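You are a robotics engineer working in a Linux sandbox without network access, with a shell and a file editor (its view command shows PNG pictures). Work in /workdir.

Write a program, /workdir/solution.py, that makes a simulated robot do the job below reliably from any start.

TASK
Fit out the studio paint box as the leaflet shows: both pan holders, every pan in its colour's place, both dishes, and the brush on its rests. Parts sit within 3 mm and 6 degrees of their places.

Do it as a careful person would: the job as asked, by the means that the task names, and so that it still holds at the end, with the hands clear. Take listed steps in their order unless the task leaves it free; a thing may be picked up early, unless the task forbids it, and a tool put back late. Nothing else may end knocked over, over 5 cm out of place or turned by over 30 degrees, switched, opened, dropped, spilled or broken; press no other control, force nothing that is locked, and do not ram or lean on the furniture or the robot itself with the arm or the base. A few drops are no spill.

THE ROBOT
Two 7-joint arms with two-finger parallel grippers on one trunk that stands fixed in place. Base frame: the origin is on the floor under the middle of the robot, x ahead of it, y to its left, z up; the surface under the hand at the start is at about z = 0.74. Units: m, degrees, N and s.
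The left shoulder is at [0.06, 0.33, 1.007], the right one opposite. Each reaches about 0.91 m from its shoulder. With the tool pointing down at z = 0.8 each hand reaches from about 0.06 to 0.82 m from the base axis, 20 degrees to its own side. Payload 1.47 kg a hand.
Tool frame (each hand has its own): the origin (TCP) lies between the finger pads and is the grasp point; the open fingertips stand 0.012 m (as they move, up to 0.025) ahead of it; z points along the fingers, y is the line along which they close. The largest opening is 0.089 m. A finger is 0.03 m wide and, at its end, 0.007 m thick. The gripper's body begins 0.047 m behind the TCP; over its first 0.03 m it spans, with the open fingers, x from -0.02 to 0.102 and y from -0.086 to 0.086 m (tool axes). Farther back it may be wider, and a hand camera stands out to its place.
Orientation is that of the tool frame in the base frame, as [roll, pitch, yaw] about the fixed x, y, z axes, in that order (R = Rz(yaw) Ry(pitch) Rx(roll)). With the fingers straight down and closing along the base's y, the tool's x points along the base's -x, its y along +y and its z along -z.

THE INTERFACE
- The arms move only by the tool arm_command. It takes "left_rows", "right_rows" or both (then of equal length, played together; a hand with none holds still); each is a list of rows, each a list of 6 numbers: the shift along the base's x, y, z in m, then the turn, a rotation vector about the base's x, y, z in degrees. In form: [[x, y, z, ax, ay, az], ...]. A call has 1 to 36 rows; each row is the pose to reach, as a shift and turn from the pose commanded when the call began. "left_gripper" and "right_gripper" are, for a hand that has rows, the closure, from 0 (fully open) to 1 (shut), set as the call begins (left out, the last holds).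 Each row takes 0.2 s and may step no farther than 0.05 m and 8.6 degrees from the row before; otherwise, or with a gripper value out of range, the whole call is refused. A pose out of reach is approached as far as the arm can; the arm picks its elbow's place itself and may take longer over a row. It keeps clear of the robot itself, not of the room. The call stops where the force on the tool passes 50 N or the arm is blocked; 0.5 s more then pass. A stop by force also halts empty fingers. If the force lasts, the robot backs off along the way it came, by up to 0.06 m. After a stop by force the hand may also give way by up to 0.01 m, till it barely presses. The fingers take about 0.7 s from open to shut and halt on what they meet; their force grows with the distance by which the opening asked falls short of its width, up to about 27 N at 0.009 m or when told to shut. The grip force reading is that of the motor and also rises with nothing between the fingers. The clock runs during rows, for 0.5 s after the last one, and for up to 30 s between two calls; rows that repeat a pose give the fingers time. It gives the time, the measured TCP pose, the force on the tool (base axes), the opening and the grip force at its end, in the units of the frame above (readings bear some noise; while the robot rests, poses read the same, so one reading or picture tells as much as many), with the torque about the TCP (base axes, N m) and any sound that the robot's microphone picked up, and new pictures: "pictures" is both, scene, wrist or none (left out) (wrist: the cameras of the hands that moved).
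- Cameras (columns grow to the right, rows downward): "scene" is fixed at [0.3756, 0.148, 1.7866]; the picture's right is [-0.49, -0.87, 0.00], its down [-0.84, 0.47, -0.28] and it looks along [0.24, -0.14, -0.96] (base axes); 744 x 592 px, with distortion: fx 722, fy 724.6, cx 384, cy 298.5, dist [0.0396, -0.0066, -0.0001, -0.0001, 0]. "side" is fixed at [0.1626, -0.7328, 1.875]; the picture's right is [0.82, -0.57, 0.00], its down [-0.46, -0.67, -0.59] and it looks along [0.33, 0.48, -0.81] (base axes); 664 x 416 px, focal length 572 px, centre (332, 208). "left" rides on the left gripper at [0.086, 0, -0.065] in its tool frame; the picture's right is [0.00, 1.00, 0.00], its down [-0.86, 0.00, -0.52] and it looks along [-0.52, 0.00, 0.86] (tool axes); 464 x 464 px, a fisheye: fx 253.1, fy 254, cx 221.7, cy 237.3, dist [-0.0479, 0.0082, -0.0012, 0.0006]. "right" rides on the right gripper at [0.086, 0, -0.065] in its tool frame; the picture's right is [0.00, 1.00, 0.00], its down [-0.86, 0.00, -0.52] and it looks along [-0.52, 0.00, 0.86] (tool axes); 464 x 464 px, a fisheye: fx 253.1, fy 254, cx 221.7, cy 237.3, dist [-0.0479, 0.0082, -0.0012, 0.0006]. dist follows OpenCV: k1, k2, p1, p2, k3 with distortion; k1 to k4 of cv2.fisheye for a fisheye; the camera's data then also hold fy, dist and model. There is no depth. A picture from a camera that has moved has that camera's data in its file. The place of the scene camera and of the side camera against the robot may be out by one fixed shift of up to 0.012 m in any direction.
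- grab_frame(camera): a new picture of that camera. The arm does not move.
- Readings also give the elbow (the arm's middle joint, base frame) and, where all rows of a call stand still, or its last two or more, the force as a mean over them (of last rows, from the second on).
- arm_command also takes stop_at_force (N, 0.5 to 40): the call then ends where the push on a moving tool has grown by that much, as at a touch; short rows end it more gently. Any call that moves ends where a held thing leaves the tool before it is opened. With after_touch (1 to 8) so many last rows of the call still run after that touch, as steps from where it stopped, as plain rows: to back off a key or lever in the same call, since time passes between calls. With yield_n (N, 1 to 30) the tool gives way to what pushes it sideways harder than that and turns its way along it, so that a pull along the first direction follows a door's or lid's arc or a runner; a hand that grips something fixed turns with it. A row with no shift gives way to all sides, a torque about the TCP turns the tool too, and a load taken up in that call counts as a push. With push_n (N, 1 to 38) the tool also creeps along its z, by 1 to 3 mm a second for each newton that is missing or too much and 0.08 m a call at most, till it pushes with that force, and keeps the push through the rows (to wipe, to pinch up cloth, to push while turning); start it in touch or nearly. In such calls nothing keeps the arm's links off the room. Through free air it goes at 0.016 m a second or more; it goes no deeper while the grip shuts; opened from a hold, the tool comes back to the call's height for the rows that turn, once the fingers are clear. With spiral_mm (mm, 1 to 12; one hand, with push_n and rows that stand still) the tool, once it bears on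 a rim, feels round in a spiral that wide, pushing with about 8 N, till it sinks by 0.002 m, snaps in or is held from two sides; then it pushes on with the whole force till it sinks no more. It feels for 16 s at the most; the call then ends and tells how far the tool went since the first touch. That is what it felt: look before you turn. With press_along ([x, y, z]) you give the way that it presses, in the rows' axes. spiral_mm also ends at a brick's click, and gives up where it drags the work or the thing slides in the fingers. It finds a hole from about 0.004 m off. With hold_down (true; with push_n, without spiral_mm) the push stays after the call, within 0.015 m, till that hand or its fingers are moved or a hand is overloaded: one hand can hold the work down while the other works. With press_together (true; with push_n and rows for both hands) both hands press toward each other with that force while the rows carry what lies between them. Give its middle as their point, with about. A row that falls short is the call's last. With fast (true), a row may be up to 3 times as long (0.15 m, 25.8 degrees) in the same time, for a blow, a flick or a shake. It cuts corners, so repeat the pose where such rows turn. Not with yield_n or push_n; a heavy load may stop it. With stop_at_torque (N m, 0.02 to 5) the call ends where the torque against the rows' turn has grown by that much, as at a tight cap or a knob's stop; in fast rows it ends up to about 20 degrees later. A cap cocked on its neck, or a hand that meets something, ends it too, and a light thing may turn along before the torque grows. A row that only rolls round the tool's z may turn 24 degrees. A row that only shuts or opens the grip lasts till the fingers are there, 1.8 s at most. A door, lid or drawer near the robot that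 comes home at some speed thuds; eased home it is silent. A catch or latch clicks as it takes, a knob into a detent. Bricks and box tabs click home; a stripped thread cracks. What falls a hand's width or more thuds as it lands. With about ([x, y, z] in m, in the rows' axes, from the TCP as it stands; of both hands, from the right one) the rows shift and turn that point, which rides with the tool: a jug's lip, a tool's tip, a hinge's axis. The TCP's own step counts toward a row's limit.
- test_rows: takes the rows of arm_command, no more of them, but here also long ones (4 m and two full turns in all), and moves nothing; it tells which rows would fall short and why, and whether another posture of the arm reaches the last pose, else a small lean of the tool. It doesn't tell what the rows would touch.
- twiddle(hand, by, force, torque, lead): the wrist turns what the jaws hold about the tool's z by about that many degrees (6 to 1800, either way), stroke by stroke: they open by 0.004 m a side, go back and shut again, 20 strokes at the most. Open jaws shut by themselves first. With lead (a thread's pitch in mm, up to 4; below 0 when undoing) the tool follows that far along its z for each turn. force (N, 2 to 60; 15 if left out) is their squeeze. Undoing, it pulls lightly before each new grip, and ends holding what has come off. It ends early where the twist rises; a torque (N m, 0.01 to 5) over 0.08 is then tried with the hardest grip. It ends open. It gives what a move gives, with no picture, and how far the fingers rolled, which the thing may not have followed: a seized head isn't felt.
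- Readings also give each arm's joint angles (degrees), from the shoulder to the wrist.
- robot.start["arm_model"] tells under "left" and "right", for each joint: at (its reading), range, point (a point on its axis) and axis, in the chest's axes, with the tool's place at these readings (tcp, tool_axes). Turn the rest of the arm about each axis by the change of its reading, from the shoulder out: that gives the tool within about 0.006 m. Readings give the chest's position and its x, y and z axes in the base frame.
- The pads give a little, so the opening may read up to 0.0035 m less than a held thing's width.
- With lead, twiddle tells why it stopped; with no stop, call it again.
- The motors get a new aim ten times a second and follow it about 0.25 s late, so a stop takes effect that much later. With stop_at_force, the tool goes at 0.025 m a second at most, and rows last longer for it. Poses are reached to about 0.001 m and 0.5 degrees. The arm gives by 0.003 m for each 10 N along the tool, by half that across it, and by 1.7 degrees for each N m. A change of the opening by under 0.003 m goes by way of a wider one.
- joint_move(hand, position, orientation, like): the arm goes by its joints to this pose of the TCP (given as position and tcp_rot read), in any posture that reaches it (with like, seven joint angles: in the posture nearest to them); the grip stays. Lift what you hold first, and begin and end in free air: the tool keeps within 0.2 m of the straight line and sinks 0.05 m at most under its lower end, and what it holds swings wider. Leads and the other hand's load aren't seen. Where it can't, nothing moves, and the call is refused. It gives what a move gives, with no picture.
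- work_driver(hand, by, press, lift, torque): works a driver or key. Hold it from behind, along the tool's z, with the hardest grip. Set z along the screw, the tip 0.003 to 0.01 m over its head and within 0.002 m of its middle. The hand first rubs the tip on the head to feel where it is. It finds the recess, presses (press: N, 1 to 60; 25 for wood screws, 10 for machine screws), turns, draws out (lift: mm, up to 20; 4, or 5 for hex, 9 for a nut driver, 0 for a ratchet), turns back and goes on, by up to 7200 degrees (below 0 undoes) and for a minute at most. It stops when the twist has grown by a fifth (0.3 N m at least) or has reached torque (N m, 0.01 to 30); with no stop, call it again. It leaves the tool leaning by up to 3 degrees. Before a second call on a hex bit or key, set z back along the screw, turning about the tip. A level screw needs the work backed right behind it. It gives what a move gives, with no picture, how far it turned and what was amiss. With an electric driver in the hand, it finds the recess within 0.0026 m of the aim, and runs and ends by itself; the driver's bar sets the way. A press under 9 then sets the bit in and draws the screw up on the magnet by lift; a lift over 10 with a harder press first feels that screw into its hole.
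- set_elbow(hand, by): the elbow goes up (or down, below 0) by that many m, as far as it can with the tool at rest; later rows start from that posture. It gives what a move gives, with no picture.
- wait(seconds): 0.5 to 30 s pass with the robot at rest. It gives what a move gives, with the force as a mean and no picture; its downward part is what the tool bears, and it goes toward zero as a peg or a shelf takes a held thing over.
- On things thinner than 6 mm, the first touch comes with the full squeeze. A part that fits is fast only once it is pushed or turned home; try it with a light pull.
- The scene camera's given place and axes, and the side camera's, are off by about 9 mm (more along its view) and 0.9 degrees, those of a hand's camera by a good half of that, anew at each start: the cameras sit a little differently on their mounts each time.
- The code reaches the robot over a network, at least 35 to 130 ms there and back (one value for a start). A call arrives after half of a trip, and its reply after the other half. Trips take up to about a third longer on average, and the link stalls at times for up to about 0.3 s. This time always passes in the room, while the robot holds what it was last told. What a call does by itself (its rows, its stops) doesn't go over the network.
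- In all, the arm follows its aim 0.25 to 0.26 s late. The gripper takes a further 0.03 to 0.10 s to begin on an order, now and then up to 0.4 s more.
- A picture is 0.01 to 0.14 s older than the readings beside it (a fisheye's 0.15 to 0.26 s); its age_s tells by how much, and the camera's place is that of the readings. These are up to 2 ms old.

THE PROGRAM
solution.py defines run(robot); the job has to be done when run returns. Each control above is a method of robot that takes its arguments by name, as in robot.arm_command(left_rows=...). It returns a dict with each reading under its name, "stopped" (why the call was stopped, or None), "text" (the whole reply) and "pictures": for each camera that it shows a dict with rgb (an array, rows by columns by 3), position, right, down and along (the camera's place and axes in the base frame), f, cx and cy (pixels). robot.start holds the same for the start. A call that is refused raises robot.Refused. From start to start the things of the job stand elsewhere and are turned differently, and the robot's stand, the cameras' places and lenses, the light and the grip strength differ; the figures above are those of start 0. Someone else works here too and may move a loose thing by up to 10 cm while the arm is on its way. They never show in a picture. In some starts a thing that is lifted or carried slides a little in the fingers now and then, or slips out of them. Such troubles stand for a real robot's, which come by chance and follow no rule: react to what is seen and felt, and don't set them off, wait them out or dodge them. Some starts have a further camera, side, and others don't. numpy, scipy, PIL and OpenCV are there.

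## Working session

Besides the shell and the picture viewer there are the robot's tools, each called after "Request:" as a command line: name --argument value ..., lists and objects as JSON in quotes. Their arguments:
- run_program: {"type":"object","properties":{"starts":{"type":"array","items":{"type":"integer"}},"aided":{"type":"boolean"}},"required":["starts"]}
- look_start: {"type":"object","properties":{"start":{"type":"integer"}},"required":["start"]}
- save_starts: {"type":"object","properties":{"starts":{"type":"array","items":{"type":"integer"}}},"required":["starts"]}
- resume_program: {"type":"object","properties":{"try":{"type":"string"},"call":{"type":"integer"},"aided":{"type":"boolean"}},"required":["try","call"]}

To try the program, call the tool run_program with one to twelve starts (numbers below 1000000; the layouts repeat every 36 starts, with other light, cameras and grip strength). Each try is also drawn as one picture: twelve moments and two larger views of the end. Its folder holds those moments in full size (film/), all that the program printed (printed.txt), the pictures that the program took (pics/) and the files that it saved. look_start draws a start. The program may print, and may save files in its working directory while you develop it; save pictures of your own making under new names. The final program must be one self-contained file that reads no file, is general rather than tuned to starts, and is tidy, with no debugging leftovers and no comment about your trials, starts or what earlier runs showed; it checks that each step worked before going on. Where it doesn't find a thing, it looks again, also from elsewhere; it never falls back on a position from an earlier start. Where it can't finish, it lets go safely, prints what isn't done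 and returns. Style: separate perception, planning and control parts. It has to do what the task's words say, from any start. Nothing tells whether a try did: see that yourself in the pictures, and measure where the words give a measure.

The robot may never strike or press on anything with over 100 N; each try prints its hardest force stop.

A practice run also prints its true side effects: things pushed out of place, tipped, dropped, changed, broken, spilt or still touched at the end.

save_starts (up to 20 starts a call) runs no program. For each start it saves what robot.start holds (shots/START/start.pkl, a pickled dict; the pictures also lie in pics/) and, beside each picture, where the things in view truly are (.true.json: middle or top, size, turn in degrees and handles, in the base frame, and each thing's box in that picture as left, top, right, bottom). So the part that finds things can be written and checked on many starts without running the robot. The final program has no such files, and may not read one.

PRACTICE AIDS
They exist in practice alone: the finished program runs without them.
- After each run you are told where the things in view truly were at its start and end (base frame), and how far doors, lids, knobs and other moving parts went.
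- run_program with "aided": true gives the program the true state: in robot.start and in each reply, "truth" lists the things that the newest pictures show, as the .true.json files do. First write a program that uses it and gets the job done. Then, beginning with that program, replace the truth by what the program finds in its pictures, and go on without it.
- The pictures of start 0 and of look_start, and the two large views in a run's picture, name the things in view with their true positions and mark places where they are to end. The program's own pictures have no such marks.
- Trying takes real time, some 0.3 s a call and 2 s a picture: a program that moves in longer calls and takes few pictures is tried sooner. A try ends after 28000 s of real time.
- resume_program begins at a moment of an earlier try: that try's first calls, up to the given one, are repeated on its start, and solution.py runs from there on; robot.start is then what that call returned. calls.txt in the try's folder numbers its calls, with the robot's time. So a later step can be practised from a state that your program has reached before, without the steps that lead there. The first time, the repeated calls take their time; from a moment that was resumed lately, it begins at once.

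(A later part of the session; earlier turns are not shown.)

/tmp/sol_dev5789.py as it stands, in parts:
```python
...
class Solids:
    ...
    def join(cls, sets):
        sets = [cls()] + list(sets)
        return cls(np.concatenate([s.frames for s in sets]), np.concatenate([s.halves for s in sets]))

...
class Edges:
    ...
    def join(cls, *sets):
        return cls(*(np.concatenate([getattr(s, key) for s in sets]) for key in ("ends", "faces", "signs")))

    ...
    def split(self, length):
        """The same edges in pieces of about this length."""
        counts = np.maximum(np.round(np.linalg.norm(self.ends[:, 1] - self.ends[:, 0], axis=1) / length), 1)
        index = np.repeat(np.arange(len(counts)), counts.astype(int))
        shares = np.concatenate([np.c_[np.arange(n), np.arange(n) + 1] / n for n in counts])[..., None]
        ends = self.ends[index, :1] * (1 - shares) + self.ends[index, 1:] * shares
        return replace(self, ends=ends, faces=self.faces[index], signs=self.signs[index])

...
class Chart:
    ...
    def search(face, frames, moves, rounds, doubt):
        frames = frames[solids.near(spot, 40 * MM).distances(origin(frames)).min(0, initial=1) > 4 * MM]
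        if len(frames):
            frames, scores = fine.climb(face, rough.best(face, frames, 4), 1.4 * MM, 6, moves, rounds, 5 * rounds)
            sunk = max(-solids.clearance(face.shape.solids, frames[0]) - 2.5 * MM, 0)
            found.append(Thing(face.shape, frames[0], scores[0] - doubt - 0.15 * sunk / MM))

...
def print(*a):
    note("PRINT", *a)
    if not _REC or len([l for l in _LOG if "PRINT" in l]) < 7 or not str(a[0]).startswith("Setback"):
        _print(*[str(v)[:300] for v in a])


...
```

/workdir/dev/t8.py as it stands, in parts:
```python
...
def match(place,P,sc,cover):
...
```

Request:
run_program --starts '[0,4,8,9,14,16,22,26]'

```text
start 0: the program ran to its end; ended at 1663 s after 561 calls; force stops 0; side effects: none; picture: runs/015_start0/film.png
truly, at the start (base frame, m): studio paint box middle [0.571, -0.046, 0.755], turned -93.0 degrees; full pan holder middle [0.728, 0.212, 0.77], turned -90.0 degrees; yellow full pan middle [0.866, 0.236, 0.745], turned -59.0 degrees; orange full pan middle [0.498, 0.241, 0.745], turned -38.0 degrees; red full pan middle [0.698, -0.073, 0.745], turned -17.0 degrees; pink full pan middle [0.678, 0.176, 0.754], turned 105.0 degrees; purple full pan middle [0.741, 0.387, 0.745], turned -47.0 degrees; blue full pan middle [0.497, 0.382, 0.745], turned -136.0 degrees; green full pan middle [0.532, 0.305, 0.745], turned -59.0 degrees; half pan holder middle [0.79, 0.212, 0.77], turned -90.0 degrees; cream half pan middle [0.737, -0.411, 0.754], turned 92.0 degrees; gold half pan middle [0.768, -0.091, 0.745], turned -87.0 degrees; brown half pan middle [0.739, 0.033, 0.745], turned 18.0 degrees; green half pan middle [0.727, -0.206, 0.754], turned -19.0 degrees; teal half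 pan middle [0.558, -0.216, 0.749], turned 118.0 degrees; blue half pan middle [0.696, -0.457, 0.745], turned -144.0 degrees
truly, at the end (base frame, m): studio paint box middle [0.57, -0.045, 0.755], turned -93.0 degrees; full pan holder middle [0.626, -0.048, 0.765], turned -92.0 degrees; yellow full pan middle [0.63, 0.031, 0.763], turned -93.0 degrees; orange full pan middle [0.628, 0.005, 0.763], turned -93.0 degrees; red full pan middle [0.627, -0.021, 0.763], turned 88.0 degrees; pink full pan middle [0.626, -0.048, 0.763], turned 87.0 degrees; purple full pan middle [0.625, -0.074, 0.763], turned -92.0 degrees; blue full pan middle [0.624, -0.101, 0.763], turned 87.0 degrees; green full pan middle [0.623, -0.127, 0.763], turned -93.0 degrees; half pan holder middle [0.576, -0.045, 0.765], turned 87.0 degrees; cream half pan middle [0.579, 0.036, 0.763], turned -92.0 degrees; gold half pan middle [0.578, 0.013, 0.763], turned -93.0 degrees; brown half pan middle [0.578, -0.01, 0.763], turned -92.0 degrees; green half pan middle [0.577, -0.033, 0.763], turned 88.0 degrees; teal half pan middle [0.575, -0.056, 0.763], turned 87.0 degrees; blue half pan middle [0.575, -0.08, 0.763], turned -93.0 degrees
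Setback: the half pan is not where it was seen.
Setback: the half pan is not where it was seen.
Setback: the half pan is not where it was seen.
Setback: the right hand stopped short (stopped in row 15 (right hand): the held thing left the tool; the commanded pose is now the measured one).
Setback: the half pan is not where it was seen.
Setback: no way was found to fill half pan 7.
Not done: half pan 7.
calls 562 real 1707s cpu 318s

start 4: the program ran to its end; ended at 1645 s after 555 calls; force stops 0; side effects: none; picture: runs/015_start4/film.png
truly, at the start (base frame, m): studio paint box middle [0.469, -0.078, 0.755], turned -178.0 degrees; full pan holder middle [0.728, 0.212, 0.77], turned -90.0 degrees; yellow full pan middle [0.731, 0.357, 0.745], turned -88.0 degrees; orange full pan middle [0.69, 0.313, 0.754], turned 160.0 degrees; red full pan middle [0.922, 0.228, 0.745], turned -131.0 degrees; pink full pan middle [0.671, 0.172, 0.754], turned 1.0 degrees; purple full pan middle [0.652, 0.099, 0.754], turned 79.0 degrees; blue full pan middle [0.776, -0.041, 0.745], turned -47.0 degrees; green full pan middle [0.607, 0.372, 0.745], turned -176.0 degrees; half pan holder middle [0.79, 0.212, 0.77], turned -90.0 degrees; cream half pan middle [0.491, -0.245, 0.745], turned 58.0 degrees; gold half pan middle [0.743, -0.185, 0.748], turned -90.0 degrees; brown half pan middle [0.738, -0.14, 0.745], turned 117.0 degrees; green half pan middle [0.446, -0.461, 0.745], turned 22.0 degrees; teal half pan middle [0.79, -0.235, 0.754], turned 33.0 degrees; blue half pan middle [0.666, -0.246, 0.754], turned -114.0 degrees
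truly, at the end (base frame, m): studio paint box middle [0.469, -0.078, 0.755], turned -178.0 degrees; full pan holder middle [0.471, -0.134, 0.765], turned 2.0 degrees; yellow full pan middle [0.55, -0.132, 0.763], turned 2.0 degrees; orange full pan middle [0.523, -0.133, 0.763], turned -178.0 degrees; red full pan middle [0.997, 0.2, 0.745], turned -131.0 degrees; pink full pan middle [0.471, -0.135, 0.763], turned 2.0 degrees; purple full pan middle [0.445, -0.135, 0.763], turned -178.0 degrees; blue full pan middle [0.418, -0.136, 0.763], turned 2.0 degrees; green full pan middle [0.392, -0.137, 0.763], turned -178.0 degrees; half pan holder middle [0.469, -0.083, 0.765], turned -178.0 degrees; cream half pan middle [0.55, -0.081, 0.763], turned 2.0 degrees; gold half pan middle [0.527, -0.082, 0.763], turned -178.0 degrees; brown half pan middle [0.504, -0.082, 0.763], turned 2.0 degrees; green half pan middle [0.481, -0.083, 0.763], turned 2.0 degrees; teal half pan middle [0.458, -0.083, 0.763], turned 2.0 degrees; blue half pan middle [0.435, -0.084, 0.763], turned -178.0 degrees
Setback: the full pan is not where it was seen.
Setback: no way was found to fill full pan 3.
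Setback: no way was found to fill full pan 3.
Setback: no way was found to fill full pan 3.
Setback: the full pan is not where it was seen.
Not done: full pan 3.
calls 556 real 1745s cpu 346s

start 8: the program ran to its end; ended at 1078 s after 380 calls; force stops 0; side effects: none; picture: runs/015_start8/film.png
truly, at the start (base frame, m): studio paint box middle [0.571, 0.104, 0.755], turned -98.0 degrees; full pan holder middle [0.678, 0.362, 0.77], turned -90.0 degrees; yellow full pan middle [0.721, 0.15, 0.745], turned 116.0 degrees; orange full pan middle [0.606, 0.334, 0.754], turned 150.0 degrees; red full pan middle [0.704, 0.215, 0.745], turned -79.0 degrees; pink full pan middle [0.454, 0.356, 0.745], turned 129.0 degrees; purple full pan middle [0.69, 0.486, 0.751], turned -23.0 degrees; blue full pan middle [0.433, 0.537, 0.745], turned -36.0 degrees; green full pan middle [0.617, 0.494, 0.749], turned 102.0 degrees; half pan holder middle [0.74, 0.362, 0.77], turned -90.0 degrees; cream half pan middle [0.794, -0.17, 0.745], turned 16.0 degrees; gold half pan middle [0.648, -0.221, 0.754], turned -34.0 degrees; brown half pan middle [0.402, -0.307, 0.745], turned 131.0 degrees; green half pan middle [0.647, -0.269, 0.754], turned 84.0 degrees; teal half pan middle [0.617, -0.074, 0.754], turned 98.0 degrees; blue half pan middle [0.484, -0.285, 0.745], turned 11.0 degrees
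truly, at the end (base frame, m): studio paint box middle [0.571, 0.104, 0.755], turned -98.0 degrees; full pan holder middle [0.627, 0.096, 0.765], turned 82.0 degrees; yellow full pan middle [0.637, 0.174, 0.763], turned -98.0 degrees; orange full pan middle [0.634, 0.148, 0.763], turned -98.0 degrees; red full pan middle [0.631, 0.122, 0.763], turned 82.0 degrees; pink full pan middle [0.626, 0.096, 0.763], turned -98.0 degrees; purple full pan middle [0.623, 0.07, 0.763], turned 83.0 degrees; blue full pan middle [0.62, 0.043, 0.763], turned -98.0 degrees; green full pan middle [0.615, 0.018, 0.763], turned -98.0 degrees; half pan holder middle [0.576, 0.103, 0.765], turned 82.0 degrees; cream half pan middle [0.587, 0.183, 0.763], turned -98.0 degrees; gold half pan middle [0.584, 0.16, 0.763], turned 82.0 degrees; brown half pan middle [0.58, 0.137, 0.763], turned -98.0 degrees; green half pan middle [0.577, 0.114, 0.763], turned -98.0 degrees; teal half pan middle [0.574, 0.091, 0.763], turned -98.0 degrees; blue half pan middle [0.571, 0.068, 0.763], turned 82.0 degrees
Setback: no way was found to fill dish 1.
The paint box is fitted out.
calls 381 real 1031s cpu 80s

start 9: the program ran to its end; ended at 1081 s after 404 calls; force stops 0; side effects: none; picture: runs/015_start9/film.png
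truly, at the start (base frame, m): studio paint box middle [0.505, -0.059, 0.755], turned 167.0 degrees; full pan holder middle [0.678, 0.212, 0.77], turned -90.0 degrees; yellow full pan middle [0.388, 0.234, 0.745], turned -47.0 degrees; red full pan middle [0.836, 0.225, 0.745], turned 121.0 degrees; pink full pan middle [0.521, 0.129, 0.752], turned 91.0 degrees; purple full pan middle [0.642, 0.389, 0.745], turned 161.0 degrees; blue full pan middle [0.475, 0.31, 0.745], turned 110.0 degrees; green full pan middle [0.735, -0.075, 0.745], turned -1.0 degrees; half pan holder middle [0.743, 0.212, 0.77], turned -91.0 degrees; cream half pan middle [0.727, -0.155, 0.745], turned 61.0 degrees; gold half pan middle [0.64, -0.438, 0.745], turned 92.0 degrees; brown half pan middle [0.668, -0.002, 0.745], turned -25.0 degrees; green half pan middle [0.601, -0.254, 0.754], turned 162.0 degrees; teal half pan middle [0.726, -0.441, 0.749], turned 166.0 degrees; blue half pan middle [0.421, -0.357, 0.745], turned -106.0 degrees; grey half pan middle [0.765, -0.389, 0.745], turned 9.0 degrees
truly, at the end (base frame, m): studio paint box middle [0.505, -0.059, 0.755], turned 167.0 degrees; full pan holder middle [0.491, -0.113, 0.765], turned -13.0 degrees; yellow full pan middle [0.569, -0.131, 0.763], turned -13.0 degrees; orange full pan middle [0.543, -0.125, 0.763], turned 167.0 degrees; red full pan middle [0.517, -0.119, 0.763], turned -13.0 degrees; pink full pan middle [0.492, -0.113, 0.763], turned -13.0 degrees; purple full pan middle [0.466, -0.107, 0.763], turned 167.0 degrees; blue full pan middle [0.44, -0.101, 0.763], turned 167.0 degrees; green full pan middle [0.414, -0.095, 0.763], turned -13.0 degrees; half pan holder middle [0.503, -0.064, 0.765],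 turned 167.0 degrees; cream half pan middle [0.582, -0.083, 0.763], turned -13.0 degrees; gold half pan middle [0.56, -0.077, 0.763], turned -14.0 degrees; brown half pan middle [0.537, -0.072, 0.763], turned -13.0 degrees; green half pan middle [0.515, -0.067, 0.763], turned 167.0 degrees; teal half pan middle [0.493, -0.062, 0.763], turned 167.0 degrees; blue half pan middle [0.47, -0.056, 0.763], turned -13.0 degrees
Setback: the full pan is not where it was seen.
Setback: no way was found to fill dish 2.
The paint box is fitted out.
calls 405 real 1061s cpu 99s

start 14: the program ran to its end; ended at 1407 s after 505 calls; force stops 0; side effects: none; picture: runs/015_start14/film.png
truly, at the start (base frame, m): studio paint box middle [0.646, -0.033, 0.755], turned 11.0 degrees; full pan holder middle [0.728, 0.212, 0.77], turned -90.0 degrees; yellow full pan middle [0.732, 0.369, 0.745], turned -95.0 degrees; orange full pan middle [0.759, 0.174, 0.754], turned -163.0 degrees; red full pan middle [0.542, 0.382, 0.745], turned 156.0 degrees; pink full pan middle [0.86, 0.216, 0.745], turned -100.0 degrees; purple full pan middle [0.683, 0.236, 0.754], turned -47.0 degrees; blue full pan middle [0.479, 0.299, 0.745], turned 9.0 degrees; green full pan middle [0.428, 0.101, 0.745], turned 11.0 degrees; half pan holder middle [0.79, 0.212, 0.77], turned -90.0 degrees; cream half pan middle [0.535, -0.454, 0.745], turned 58.0 degrees; gold half pan middle [0.5, -0.313, 0.745], turned 2.0 degrees; brown half pan middle [0.654, -0.314, 0.754], turned -142.0 degrees; green half pan middle [0.526, -0.41, 0.745], turned 15.0 degrees; teal half pan middle [0.735, -0.409, 0.754], turned -152.0 degrees; blue half pan middle [0.601, -0.166, 0.745], turned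 100.0 degrees
truly, at the end (base frame, m): studio paint box middle [0.646, -0.032, 0.755], turned 11.0 degrees; full pan holder middle [0.636, 0.022, 0.765], turned 11.0 degrees; yellow full pan middle [0.558, 0.007, 0.763], turned 11.0 degrees; orange full pan middle [0.584, 0.012, 0.763], turned -169.0 degrees; red full pan middle [0.61, 0.017, 0.763], turned -168.0 degrees; pink full pan middle [0.636, 0.022, 0.763], turned -169.0 degrees; purple full pan middle [0.662, 0.027, 0.763], turned -169.0 degrees; blue full pan middle [0.687, 0.032, 0.763], turned 11.0 degrees; green full pan middle [0.713, 0.037, 0.763], turned 11.0 degrees; half pan holder middle [0.646, -0.028, 0.765], turned -169.0 degrees; cream half pan middle [0.566, -0.043, 0.763], turned -170.0 degrees; gold half pan middle [0.589, -0.038, 0.763], turned 11.0 degrees; brown half pan middle [0.612, -0.034, 0.763], turned -169.0 degrees; green half pan middle [0.635, -0.03, 0.763], turned 10.0 degrees; teal half pan middle [0.657, -0.026, 0.763], turned -169.0 degrees; blue half pan middle [0.68, -0.021, 0.763], turned -169.0 degrees
Setback: no way was found to fill full pan 4.
Setback: the half pan is not where it was seen.
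Setback: the half pan is not where it was seen.
Setback: the half pan is not where it was seen.
Setback: no way was found to fill half pan 8.
The paint box is fitted out.
calls 506 real 1411s cpu 230s

start 16: the program ran to its end; ended at 1547 s after 545 calls; force stops 0; side effects: none; picture: runs/015_start16/film.png
truly, at the start (base frame, m): studio paint box middle [0.62, -0.1, 0.755], turned -90.0 degrees; full pan holder middle [0.728, 0.162, 0.77], turned -90.0 degrees; yellow full pan middle [0.677, 0.292, 0.749], turned -86.0 degrees; orange full pan middle [0.497, 0.059, 0.745], turned -178.0 degrees; red full pan middle [0.653, 0.224, 0.754], turned 15.0 degrees; pink full pan middle [0.518, 0.259, 0.745], turned -178.0 degrees; purple full pan middle [0.597, 0.029, 0.749], turned -104.0 degrees; blue full pan middle [0.78, -0.001, 0.745], turned 151.0 degrees; green full pan middle [0.664, 0.324, 0.745], turned -62.0 degrees; half pan holder middle [0.79, 0.162, 0.77], turned -90.0 degrees; cream half pan middle [0.72, -0.45, 0.754], turned -140.0 degrees; gold half pan middle [0.586, -0.266, 0.754], turned 10.0 degrees; brown half pan middle [0.565, -0.35, 0.745], turned 165.0 degrees; green half pan middle [0.682, -0.413, 0.754], turned -116.0 degrees; teal half pan middle [0.77, -0.486, 0.754], turned 49.0 degrees; blue half pan middle [0.782, -0.121, 0.745], turned -43.0 degrees
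truly, at the end (base frame, m): studio paint box middle [0.62, -0.1, 0.755], turned -90.0 degrees; full pan holder middle [0.676, -0.099, 0.765], turned -90.0 degrees; yellow full pan middle [0.676, -0.02, 0.763], turned -90.0 degrees; orange full pan middle [0.676, -0.047, 0.763], turned -90.0 degrees; red full pan middle [0.676, -0.073, 0.763], turned 90.0 degrees; pink full pan middle [0.677, -0.1, 0.763], turned -90.0 degrees; purple full pan middle [0.677, -0.126, 0.763], turned -90.0 degrees; blue full pan middle [0.676, -0.152, 0.763], turned 90.0 degrees; green full pan middle [0.676, -0.179, 0.763], turned -90.0 degrees; half pan holder middle [0.625, -0.1, 0.765], turned 90.0 degrees; cream half pan middle [0.624, -0.019, 0.763], turned -90.0 degrees; gold half pan middle [0.625, -0.042, 0.763], turned 90.0 degrees; brown half pan middle [0.625, -0.065, 0.763], turned -90.0 degrees; green half pan middle [0.625, -0.089, 0.763], turned -90.0 degrees; teal half pan middle [0.625, -0.112, 0.763], turned -90.0 degrees; blue half pan middle [0.625, -0.135, 0.763], turned -90.0 degrees
Setback: the right hand stopped short (stopped in row 8 (right hand): the held thing left the tool; the commanded pose is now the measured one).
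Setback: the left hand stopped short (out of reach).
Setback: no way was found to fill full pan 5.
Setback: the right hand stopped short (stopped in row 12 (right hand): the held thing left the tool; the commanded pose is now the measured one).
The paint box is fitted out.
calls 546 real 1431s cpu 191s

start 22: the program ran to its end; ended at 1591 s after 539 calls; force stops 0; side effects: none; picture: runs/015_start22/film.png
truly, at the start (base frame, m): studio paint box middle [0.482, 0.016, 0.755], turned -4.0 degrees; full pan holder middle [0.678, 0.262, 0.77], turned -90.0 degrees; yellow full pan middle [0.699, 0.132, 0.749], turned 93.0 degrees; orange full pan middle [0.641, 0.373, 0.754], turned -104.0 degrees; red full pan middle [0.642, 0.032, 0.745], turned 90.0 degrees; pink full pan middle [0.725, 0.07, 0.745], turned 116.0 degrees; purple full pan middle [0.561, 0.227, 0.754], turned -11.0 degrees; blue full pan middle [0.48, 0.244, 0.745], turned 38.0 degrees; green full pan middle [0.824, 0.318, 0.745], turned 9.0 degrees; half pan holder middle [0.74, 0.262, 0.77], turned -90.0 degrees; cream half pan middle [0.673, -0.081, 0.745], turned 124.0 degrees; gold half pan middle [0.765, -0.235, 0.749], turned 78.0 degrees; brown half pan middle [0.415, -0.402, 0.745], turned 29.0 degrees; green half pan middle [0.572, -0.237, 0.754], turned -71.0 degrees; teal half pan middle [0.638, -0.156, 0.754], turned -92.0 degrees; blue half pan middle [0.64, -0.214, 0.754], turned -93.0 degrees
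truly, at the end (base frame, m): studio paint box middle [0.482, 0.016, 0.755], turned -4.0 degrees; full pan holder middle [0.486, 0.072, 0.765], turned -4.0 degrees; yellow full pan middle [0.407, 0.078, 0.763], turned 176.0 degrees; orange full pan middle [0.434, 0.076, 0.763], turned 176.0 degrees; red full pan middle [0.46, 0.075, 0.763], turned 176.0 degrees; pink full pan middle [0.487, 0.073, 0.763], turned 176.0 degrees; purple full pan middle [0.513, 0.07, 0.763], turned -4.0 degrees; blue full pan middle [0.539, 0.069, 0.763], turned -4.0 degrees; green full pan middle [0.566, 0.067, 0.763], turned -4.0 degrees; half pan holder middle [0.482, 0.021, 0.765], turned -5.0 degrees; cream half pan middle [0.401, 0.028, 0.763], turned 175.0 degrees; gold half pan middle [0.425, 0.026, 0.763], turned -5.0 degrees; brown half pan middle [0.448, 0.024, 0.763], turned -5.0 degrees; green half pan middle [0.471, 0.022, 0.763], turned -5.0 degrees; teal half pan middle [0.494, 0.021, 0.763], turned 175.0 degrees; blue half pan middle [0.516, 0.019, 0.763], turned 175.0 degrees
Setback: the fingers do not hold the half pan as they should.
Setback: no way was found to fill half pan 7.
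Setback: no way was found to fill half pan 7.
Setback: no way was found to fill half pan 7.
Setback: no way was found to fill half pan 7.
Not done: half pan 7.
calls 540 real 1670s cpu 310s

start 26: the program ran to its end; ended at 1428 s after 496 calls; force stops 0; side effects: none; picture: runs/015_start26/film.png
truly, at the start (base frame, m): studio paint box middle [0.62, -0.05, 0.755], turned 95.0 degrees; full pan holder middle [0.678, 0.212, 0.77], turned -90.0 degrees; yellow full pan middle [0.866, 0.221, 0.745], turned 48.0 degrees; orange full pan middle [0.473, 0.1, 0.745], turned -149.0 degrees; red full pan middle [0.408, 0.174, 0.745], turned 113.0 degrees; pink full pan middle [0.525, 0.331, 0.753], turned 47.0 degrees; purple full pan middle [0.668, 0.337, 0.75], turned -39.0 degrees; blue full pan middle [0.439, -0.083, 0.745], turned 119.0 degrees; green full pan middle [0.632, 0.114, 0.754], turned 14.0 degrees; half pan holder middle [0.74, 0.212, 0.77], turned -90.0 degrees; cream half pan middle [0.673, -0.424, 0.754], turned -178.0 degrees; gold half pan middle [0.63, -0.314, 0.754], turned -23.0 degrees; brown half pan middle [0.571, -0.261, 0.754], turned -14.0 degrees; green half pan middle [0.355, -0.29, 0.745], turned -103.0 degrees; teal half pan middle [0.845, -0.303, 0.745], turned -126.0 degrees; blue half pan middle [0.569, -0.463, 0.745], turned 154.0 degrees
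truly, at the end (base frame, m): studio paint box middle [0.62, -0.051, 0.755], turned 95.0 degrees; full pan holder middle [0.564, -0.057, 0.765], turned -85.0 degrees; yellow full pan middle [0.571, -0.135, 0.763], turned 95.0 degrees; orange full pan middle [0.569, -0.109, 0.763], turned 95.0 degrees; red full pan middle [0.566, -0.083, 0.763], turned 95.0 degrees; pink full pan middle [0.564, -0.057, 0.763], turned -85.0 degrees; purple full pan middle [0.561, -0.031, 0.763], turned -85.0 degrees; blue full pan middle [0.56, -0.004, 0.763], turned -85.0 degrees; green full pan middle [0.557, 0.022, 0.763], turned -85.0 degrees; half pan holder middle [0.615, -0.051, 0.765], turned -85.0 degrees; cream half pan middle [0.622, -0.132, 0.763], turned 95.0 degrees; gold half pan middle [0.62, -0.109, 0.763], turned 95.0 degrees; brown half pan middle [0.618, -0.086, 0.763], turned 95.0 degrees; green half pan middle [0.616, -0.063, 0.763], turned 95.0 degrees; teal half pan middle [0.614, -0.04, 0.763], turned 95.0 degrees; blue half pan middle [0.612, -0.017, 0.763], turned -85.0 degrees
Setback: no way was found to fill full pan 4.
Setback: the right arm has no free route.
Setback: the half pan is not where it was seen.
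Setback: the half pan is not where it was seen.
Setback: the half pan is not where it was seen.
Setback: the half pan is not where it was seen.
The paint box is fitted out.
calls 497 real 1390s cpu 193s
```

```bash
cd /workdir && cat > dev/sb.sh <<'E'
#!/bin/sh
# sb.sh RUN n : the n log lines before each setback (without scene dumps)
grep '^[0-9]' /workdir/runs/$1/log.txt | grep -v '^[0-9]* \(tint\|scene\|proud\|box\|confirm .* True\)' | grep -B${2:-3} PRINT | sed 's/half pan/hp/g; s/full pan/fp/g' | cut -c1-165
E
sh dev/sb.sh 015_start0 3; echo ======; sh dev/sb.sh 015_start22 4
```

```text
225 again <hp 557.7,-216.6,748.5 y-62 l90 q0.73> <hp 557.2,-216.5,748.5 y-63 l90 q0.48>
225 carry right <hp 557.2,-216.5,748.5 y-63 l90 q0.48> -> aside[370.0 0.0 749.2|23.9 22.8 85.2] w16/34 lean32 cost4.93 tip[-6.   0.   1.5]
226 track hp [-0.5 0.7 0.0|-0.0 0.0 3.0] 0.21
226 PRINT Setback: the hp is not where it was seen.
--
287 again <hp 638.0,-319.8,753.0 y-68 l180 q0.48> <hp 637.4,-318.2,753.0 y-72 l180 q0.47>
287 carry right <hp 637.4,-318.2,753.0 y-72 l180 q0.47> -> aside[400.0 0.0 749.6|-88.3 92.4 51.0] w19/33 lean24 cost2.74 tip[-3.   0.   1.5]
288 track hp [0.5 0.0 0.0|0.0 -0.0 -5.7] 0.27
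288 PRINT Setback: the hp is not where it was seen.
312 again <hp 637.9,-319.2,753.0 y-71 l180 q0.44> <hp 638.7,-317.1,753.0 y-119 l180 q0.44>
312 carry right <hp 638.7,-317.1,753.0 y-119 l180 q0.44> -> aside[400.0 0.0 749.6|88.4 -92.4 51.0] w19/33 lean36 cost2.66 tip[-9. -0. -0.]
313 track hp [0.8 2.0 0.0|-0.0 0.0 3.1] 0.13
313 PRINT Setback: the hp is not where it was seen.
--
351 carry right <hp 573.6,-441.0,748.5 y-14 l90 q0.60> -> aside[310.0 0.0 749.2|23.1 -24.2 -90.2] w16/30 lean24 cost2.93 tip[-3.  -0.   1.5]
352 track hp [-0.3 -0.8 0.0|0.0 -0.0 0.4] 0.68
354 held [-0.2 0.0 -0.0|0.0 -0.1 -0.0] 16.20
355 PRINT Setback: the right hand stopped short (stopped in row 15 (right hand): the held thing left the tool; the commanded pose is now the measured one).
380 again <hp 399.4,-6.6,747.0 y-95 l90 q0.75> <hp 399.3,-11.9,744.0 y-83 l180 q0.34>
380 carry left <hp 399.3,-11.9,744.0 y-83 l180 q0.34> -> aside[400.0 -30.0 750.9|92.4 88.4 51.0] w16/30 lean24 cost2.61 tip[-3.   0.   1.5]
382 track hp [-1.9 2.6 0.0|-0.0 0.0 -10.4] 0.26
382 PRINT Setback: the hp is not where it was seen.
--
410 track hp holder [0.0 -0.4 0.0|0.0 0.0 -0.2] 0.88
412 insert [0.4 0.4 0.2|-0.1 -0.2 -0.2]
414 track hp holder [0.1 0.0 0.0|0.0 0.0 0.0] 0.77
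414 PRINT Setback: no way was found to fill hp 7.
465 again <hp 399.7,-6.4,747.0 y-94 l90 q0.74> <hp 399.3,-6.4,747.0 y-94 l90 q0.28>
465 PRINT Setback: no way was found to fill hp 7.
--
543 track box [-0.5 -1.2 0.0|0.0 0.0 0.1] 0.81
545 insert [0.0 0.2 -0.9|0.1 -0.1 0.1]
547 track box [0.0 -0.0 0.0|0.0 0.0 0.1] 0.81
561 PRINT Not done: hp 7.
======
197 again <hp 310.3,29.8,747.7 y86 l30 q0.57> <hp 310.5,30.0,744.3 y85 l0 q0.59>
197 carry left <hp 310.5,30.0,744.3 y85 l0 q0.59> -> hp 2 w19/33 lean0 cost0.11 tip[-3.  0.  0.]
199 track hp [0.4 0.8 0.0|0.0 0.0 0.7] 0.50
201 held [-0.6 0.0 0.2|0.0 0.1 -0.0] 0.10
201 PRINT Setback: the fingers do not hold the hp as they should.
--
276 held [0.1 -0.0 0.2|-0.0 -0.2 -0.0] 18.90
277 track hp holder [0.2 0.4 0.0|0.0 0.0 -0.6] 0.87
279 insert [-0.0 0.0 -0.1|0.1 -0.1 -0.0]
281 track hp holder [-0.2 -0.6 0.0|0.0 0.0 0.4] 0.90
281 PRINT Setback: no way was found to fill hp 7.
333 again <hp 690.9,-141.2,749.3 y138 l37 q0.49> <hp 691.1,-137.6,746.7 y-138 l165 q0.16>
333 PRINT Setback: no way was found to fill hp 7.
385 again <hp 691.3,-141.0,751.3 y140 l41 q0.53> <fp 684.5,-133.8,754.3 y-79 l90 q0.06>
385 PRINT Setback: no way was found to fill hp 7.
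439 again <hp 691.1,-140.8,750.1 y136 l40 q0.50> <hp 690.9,-138.7,747.2 y-137 l167 q0.10>
439 PRINT Setback: no way was found to fill hp 7.
--
520 held [-0.3 -0.0 -0.6|-0.0 -0.0 -0.0] 9.90
521 track box [0.7 -0.4 0.0|0.0 0.0 0.0] 0.97
523 insert [-0.2 -0.4 -0.4|0.0 -0.0 -0.1]
525 track box [0.1 0.0 0.0|0.0 0.0 -0.0] 0.96
539 PRINT Not done: hp 7.
```

```bash
cd /workdir && cat > dev/ins.py <<'E'
import glob,re,sys,numpy as np,collections
# insertion statistics: heights at touch and after scrubs
for kind in ('holder','full pan','half pan','dish','brush'):
    rows=[]
    for f in sorted(glob.glob('/workdir/runs/%s*/log.txt'%sys.argv[1])):
        cur=None
        for l in open(f):
            if ' carry ' in l:
                name=re.search(r'<([a-z ]+) ',l).group(1); k='holder' if 'holder' in name else name
                cur=[] if k==kind else None
                if cur is not None: rows.append((f.split('/')[-2][4:]+':'+l.split()[0],cur))
            m=re.match(r'\d+ (insert|scrub) \[(\S+) (\S+) (\S+)\|',l)
            if m and cur is not None: cur.append((m.group(1)[0],-float(m.group(4))))
    rows=[r for r in rows if r[1]]
    one=[r[1][0][1] for r in rows if len(r[1])==1]
    print(kind,len(rows),'first try',len(one),'h %.1f..%.1f'%(min(one),max(one)) if one else '',collections.Counter(len(r[1]) for r in rows))
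    for n,c in rows:
        if len(c)>int(sys.argv[2]) or c[-1][1]>1.9: print('   ',n,' '.join('%s%.1f'%x for x in c))
E
python dev/ins.py 015 2; grep -h "confirm.* False" runs/015*/log.txt | cut -c1-100 | head -30
```

```text
holder 16 first try 5 h 0.6..1.4 Counter({2: 10, 1: 5, 4: 1})
    start0:62 i4.4 s1.9 s1.9 s1.7
full pan 57 first try 55 h -0.4..1.5 Counter({1: 55, 2: 2})
half pan 62 first try 57 h -0.4..1.9 Counter({1: 57, 2: 5})
    start9:269 i2.1 s2.0
dish 16 first try 16 h -1.3..1.6 Counter({1: 16})
brush 8 first try 7 h -0.4..1.3 Counter({1: 7, 2: 1})
165 confirm full pan 7 False 1 [-3.1 -0.5 0.0|0.0 0.0 0.2] 0.49
169 confirm full pan 7 False 3 [-2.8 -0.5 0.0|0.0 0.0 0.3] 0.61
161 confirm full pan 7 False 1 [-3.4 -0.2 0.0|0.0 0.0 -0.0] 0.55
164 confirm full pan 7 False 3 [-3.1 -0.7 0.0|0.0 0.0 0.3] 0.70
273 confirm half pan 7 False 3 [-0.7 -0.3 0.0|0.0 0.0 -1.2] 0.17
437 confirm half pan 7 False 1 [-2.5 -0.2 0.0|0.0 0.0 -0.1] 0.41
536 confirm brush False 1 [2.7 0.3 0.0|0.0 0.0 -0.1] 0.70
304 confirm brush False 1 [2.7 -0.4 0.0|0.0 0.0 -0.3] 0.70
```

```bash
cd /workdir && for s in 4 8 9 14; do echo "====== $s"; sh dev/sb.sh 015_start$s 3 | grep -v "insert\|held\|track .p holder\|track box"; done
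```

```text
====== 4
111 carry left <fp 922.8,227.7,743.7 y50 l0 q0.74> -> aside[430.0 90.0 751.7|30.0 0.5 1.8] w19/39 lean48 cost8.13 tip[-6.  0.  6.]
112 track fp [-3.5 -3.3 0.0|0.0 0.0 2.8] 0.13
112 PRINT Setback: the fp is not where it was seen.
--
182 PRINT Setback: no way was found to fill fp 3.
--
248 again <fp 550.4,-128.1,771.7 y7 l0 q0.53> <fp 554.0,-132.7,771.7 y8 l0 q0.29>
252 again <fp 556.7,-79.5,761.7 y169 l0 q0.48> <fp 556.3,-81.7,761.7 y20 l0 q0.30>
256 again <fp 524.4,-127.7,771.7 y2 l0 q0.47> <hp 525.5,-132.2,771.7 y8 l0 q0.30>
256 PRINT Setback: no way was found to fill fp 3.
--
316 again <hp 994.5,202.2,743.7 y9 l0 q0.48> <hp 994.7,201.6,751.4 y42 l35 q0.65>
320 again <fp 549.8,-128.5,771.7 y1 l0 q0.54> <hp 552.8,-131.1,771.7 y5 l0 q0.31>
324 again <fp 524.9,-128.2,771.7 y3 l0 q0.48> <hp 525.6,-131.8,771.7 y4 l0 q0.30>
324 PRINT Setback: no way was found to fill fp 3.
--
423 again <fp 464.3,-81.9,761.7 y15 l0 q0.48> <fp 466.3,-81.7,761.7 y131 l0 q0.32>
423 carry left <fp 466.3,-81.7,761.7 y131 l0 q0.32> -> aside[400.0 90.0 744.9|0.0 0.0 1.9] w19/33 lean0 cost0.22 tip[ 3.  -0.   1.5]
425 track fp [-0.4 -0.9 0.0|0.0 0.0 5.2] 0.27
425 PRINT Setback: the fp is not where it was seen.
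--
536 confirm brush False 1 [2.7 0.3 0.0|0.0 0.0 -0.1] 0.70
555 PRINT Not done: fp 3.
====== 8
302 scrub [-0.2 -0.6 -1.9|0.2 0.0 0.2]
304 confirm brush False 1 [2.7 -0.4 0.0|0.0 0.0 -0.3] 0.70
307 PRINT Setback: no way was found to fill dish 1.
--
380 PRINT The paint box is fitted out.
====== 9
138 again <fp 521.0,128.6,754.7 y88 l47 q0.54> <fp 521.1,128.5,752.8 y89 l38 q0.47>
138 carry left <fp 521.1,128.5,752.8 y89 l38 q0.47> -> aside[340.0 30.0 749.6|-14.9 1.7 -13.0] w19/33 lean7 cost0.84 tip[ 9. -0.  0.]
140 track fp [-0.4 -0.4 0.0|-0.0 -0.0 -2.2] 0.21
140 PRINT Setback: the fp is not where it was seen.
--
330 PRINT Setback: no way was found to fill dish 2.
--
404 PRINT The paint box is fitted out.
====== 14
166 PRINT Setback: no way was found to fill fp 4.
--
297 again <hp 814.0,-318.4,747.4 y-2 l90 q0.85> <hp 817.7,-318.6,744.4 y-175 l180 q0.50>
297 carry right <hp 817.7,-318.6,744.4 y-175 l180 q0.50> -> aside[400.0 0.0 754.3|-80.5 -97.4 -46.5] w19/33 lean24 cost3.46 tip[-9.  0.  0.]
298 track hp [-2.4 -0.7 0.0|-0.0 0.0 -3.6] 0.21
298 PRINT Setback: the hp is not where it was seen.
322 again <hp 813.7,-318.8,747.4 y1 l90 q0.84> <hp 818.1,-318.2,744.4 y180 l180 q0.46>
322 carry right <hp 818.1,-318.2,744.4 y180 l180 q0.46> -> aside[400.0 0.0 751.8|-80.4 -97.5 -46.4] w19/33 lean24 cost3.30 tip[-6.   0.   1.5]
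323 track hp [-2.6 -0.4 0.0|0.0 -0.0 -0.5] 0.23
323 PRINT Setback: the hp is not where it was seen.
347 again <hp 813.9,-318.6,747.4 y1 l90 q0.84> <hp 818.2,-318.2,744.4 y178 l180 q0.46>
347 carry right <hp 818.2,-318.2,744.4 y178 l180 q0.46> -> aside[400.0 0.0 754.3|-80.4 -97.5 -46.4] w19/33 lean24 cost3.44 tip[-9.  0.  0.]
348 track hp [0.1 1.2 0.0|0.0 0.0 -0.9] 0.00
348 PRINT Setback: the hp is not where it was seen.
--
374 track hp [0.6 -0.2 0.0|-0.0 -0.0 -0.4] 0.51
384 again <hp 400.4,-0.1,747.7 y-170 l105 q0.52> <hp 403.5,0.4,747.4 y10 l90 q0.39>
384 PRINT Setback: no way was found to fill hp 8.
--
505 PRINT The paint box is fitted out.
```

```bash
cd /workdir && for s in 16 26; do echo "====== $s"; sh dev/sb.sh 015_start$s 3 | grep -v "insert\|held\|track .p holder\|track box"; done; grep -n "confirm full pan 7 False" runs/015*/log.txt | cut -c1-120
```

```text
====== 16
48 carry right <fp holder 400.9,-0.6,743.7 y90 l0 q0.72> -> fp holder w38/52 lean0 cost0.16 tip[ 0. -0.  0.]
--
166 carry left <fp 653.2,224.7,753.1 y15 l0 q0.71> -> fp 3 w30/44 lean18 cost0.91 tip[ 6.  -0.   1.5]
168 track fp [-1.2 -0.9 0.0|0.0 0.0 1.6] 0.71
172 PRINT Setback: the left hand stopped short (out of reach).
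--
299 again <fp 626.3,-120.8,762.1 y79 l0 q0.52> <fp 628.5,-122.0,762.1 y-1 l0 q0.30>
303 again <fp 625.9,-55.3,762.1 y102 l0 q0.50> <fp 627.8,-53.8,762.1 y3 l0 q0.31>
307 again <fp 627.0,-165.0,762.1 y103 l0 q0.47> <fp 628.5,-168.9,762.1 y1 l0 q0.33>
307 PRINT Setback: no way was found to fill fp 5.
--
407 carry right <hp 565.1,-349.9,744.1 y-15 l0 q0.83> -> hp 3 w19/33 lean0 cost0.40 tip[ 9. -0.  0.]
408 track hp [-0.2 0.3 0.0|0.0 0.0 0.4] 0.71
--
545 PRINT The paint box is fitted out.
====== 26
179 PRINT Setback: no way was found to fill fp 4.
--
271 carry right <hp 845.7,-302.7,743.6 y56 l0 q0.74> -> aside[400.0 0.0 746.7|11.1 12.1 -84.4] w19/33 lean36 cost2.86 tip[9. 0. 0.]
271 PRINT Setback: the right arm has no free route.
--
312 carry right <hp 568.8,-462.7,743.6 y154 l0 q0.71> -> aside[400.0 0.0 744.8|0.0 0.0 -85.0] w16/34 lean0 cost2.53 tip[12.  -0.  -1.5]
313 track hp [0.2 1.7 0.0|0.0 0.0 -5.3] 0.26
313 PRINT Setback: the hp is not where it was seen.
334 carry right <hp 568.9,-462.9,743.6 y154 l0 q0.69> -> aside[400.0 0.0 744.8|0.0 0.0 -85.0] w16/34 lean0 cost2.68 tip[12.  -0.  -1.5]
335 track hp [0.2 1.6 0.0|0.0 0.0 -1.7] 0.27
335 PRINT Setback: the hp is not where it was seen.
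356 carry right <hp 568.7,-462.8,743.6 y156 l0 q0.71> -> aside[400.0 0.0 744.8|0.0 0.0 -85.1] w16/34 lean0 cost2.35 tip[12.  -0.  -1.5]
357 track hp [-0.4 1.9 0.0|0.0 0.0 -11.8] 0.26
357 PRINT Setback: the hp is not where it was seen.
379 carry right <hp 569.0,-462.4,743.6 y155 l0 q0.70> -> aside[400.0 0.0 744.8|0.0 0.0 -85.0] w16/34 lean0 cost2.39 tip[12.  -0.  -1.5]
380 track hp [-0.4 1.2 0.0|0.0 0.0 -6.6] 0.25
380 PRINT Setback: the hp is not where it was seen.
--
496 PRINT The paint box is fitted out.
runs/015_start0/log.txt:140:165 confirm full pan 7 False 1 [-3.1 -0.5 0.0|0.0 0.0 0.2] 0.49
runs/015_start0/log.txt:141:169 confirm full pan 7 False 3 [-2.8 -0.5 0.0|0.0 0.0 0.3] 0.61
runs/015_start22/log.txt:138:161 confirm full pan 7 False 1 [-3.4 -0.2 0.0|0.0 0.0 -0.0] 0.55
runs/015_start22/log.txt:139:164 confirm full pan 7 False 3 [-3.1 -0.7 0.0|0.0 0.0 0.3] 0.70
```

```bash
cd /workdir && ls && wc -l src/*.py && ls runs | tail -20
```

```text
data
dev
pics
runs
shots
solution.py
src
start0
v
   209 src/00_head.py
    38 src/10_hand.py
   260 src/12_shapes.py
    89 src/20_camera.py
   197 src/22_fit.py
   209 src/24_find.py
   114 src/26_pans.py
   271 src/28_scene.py
    92 src/30_reach.py
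    84 src/32_grips.py
   177 src/34_plan.py
   115 src/40_control.py
   362 src/50_job.py
  2217 total
010_start3
011_start1
011_start13
011_start14
011_start2
011_start21
011_start3
011_start5
011_start9
012_start21
013_start21
014_start0
015_start0
015_start14
015_start16
015_start22
015_start26
015_start4
015_start8
015_start9
```

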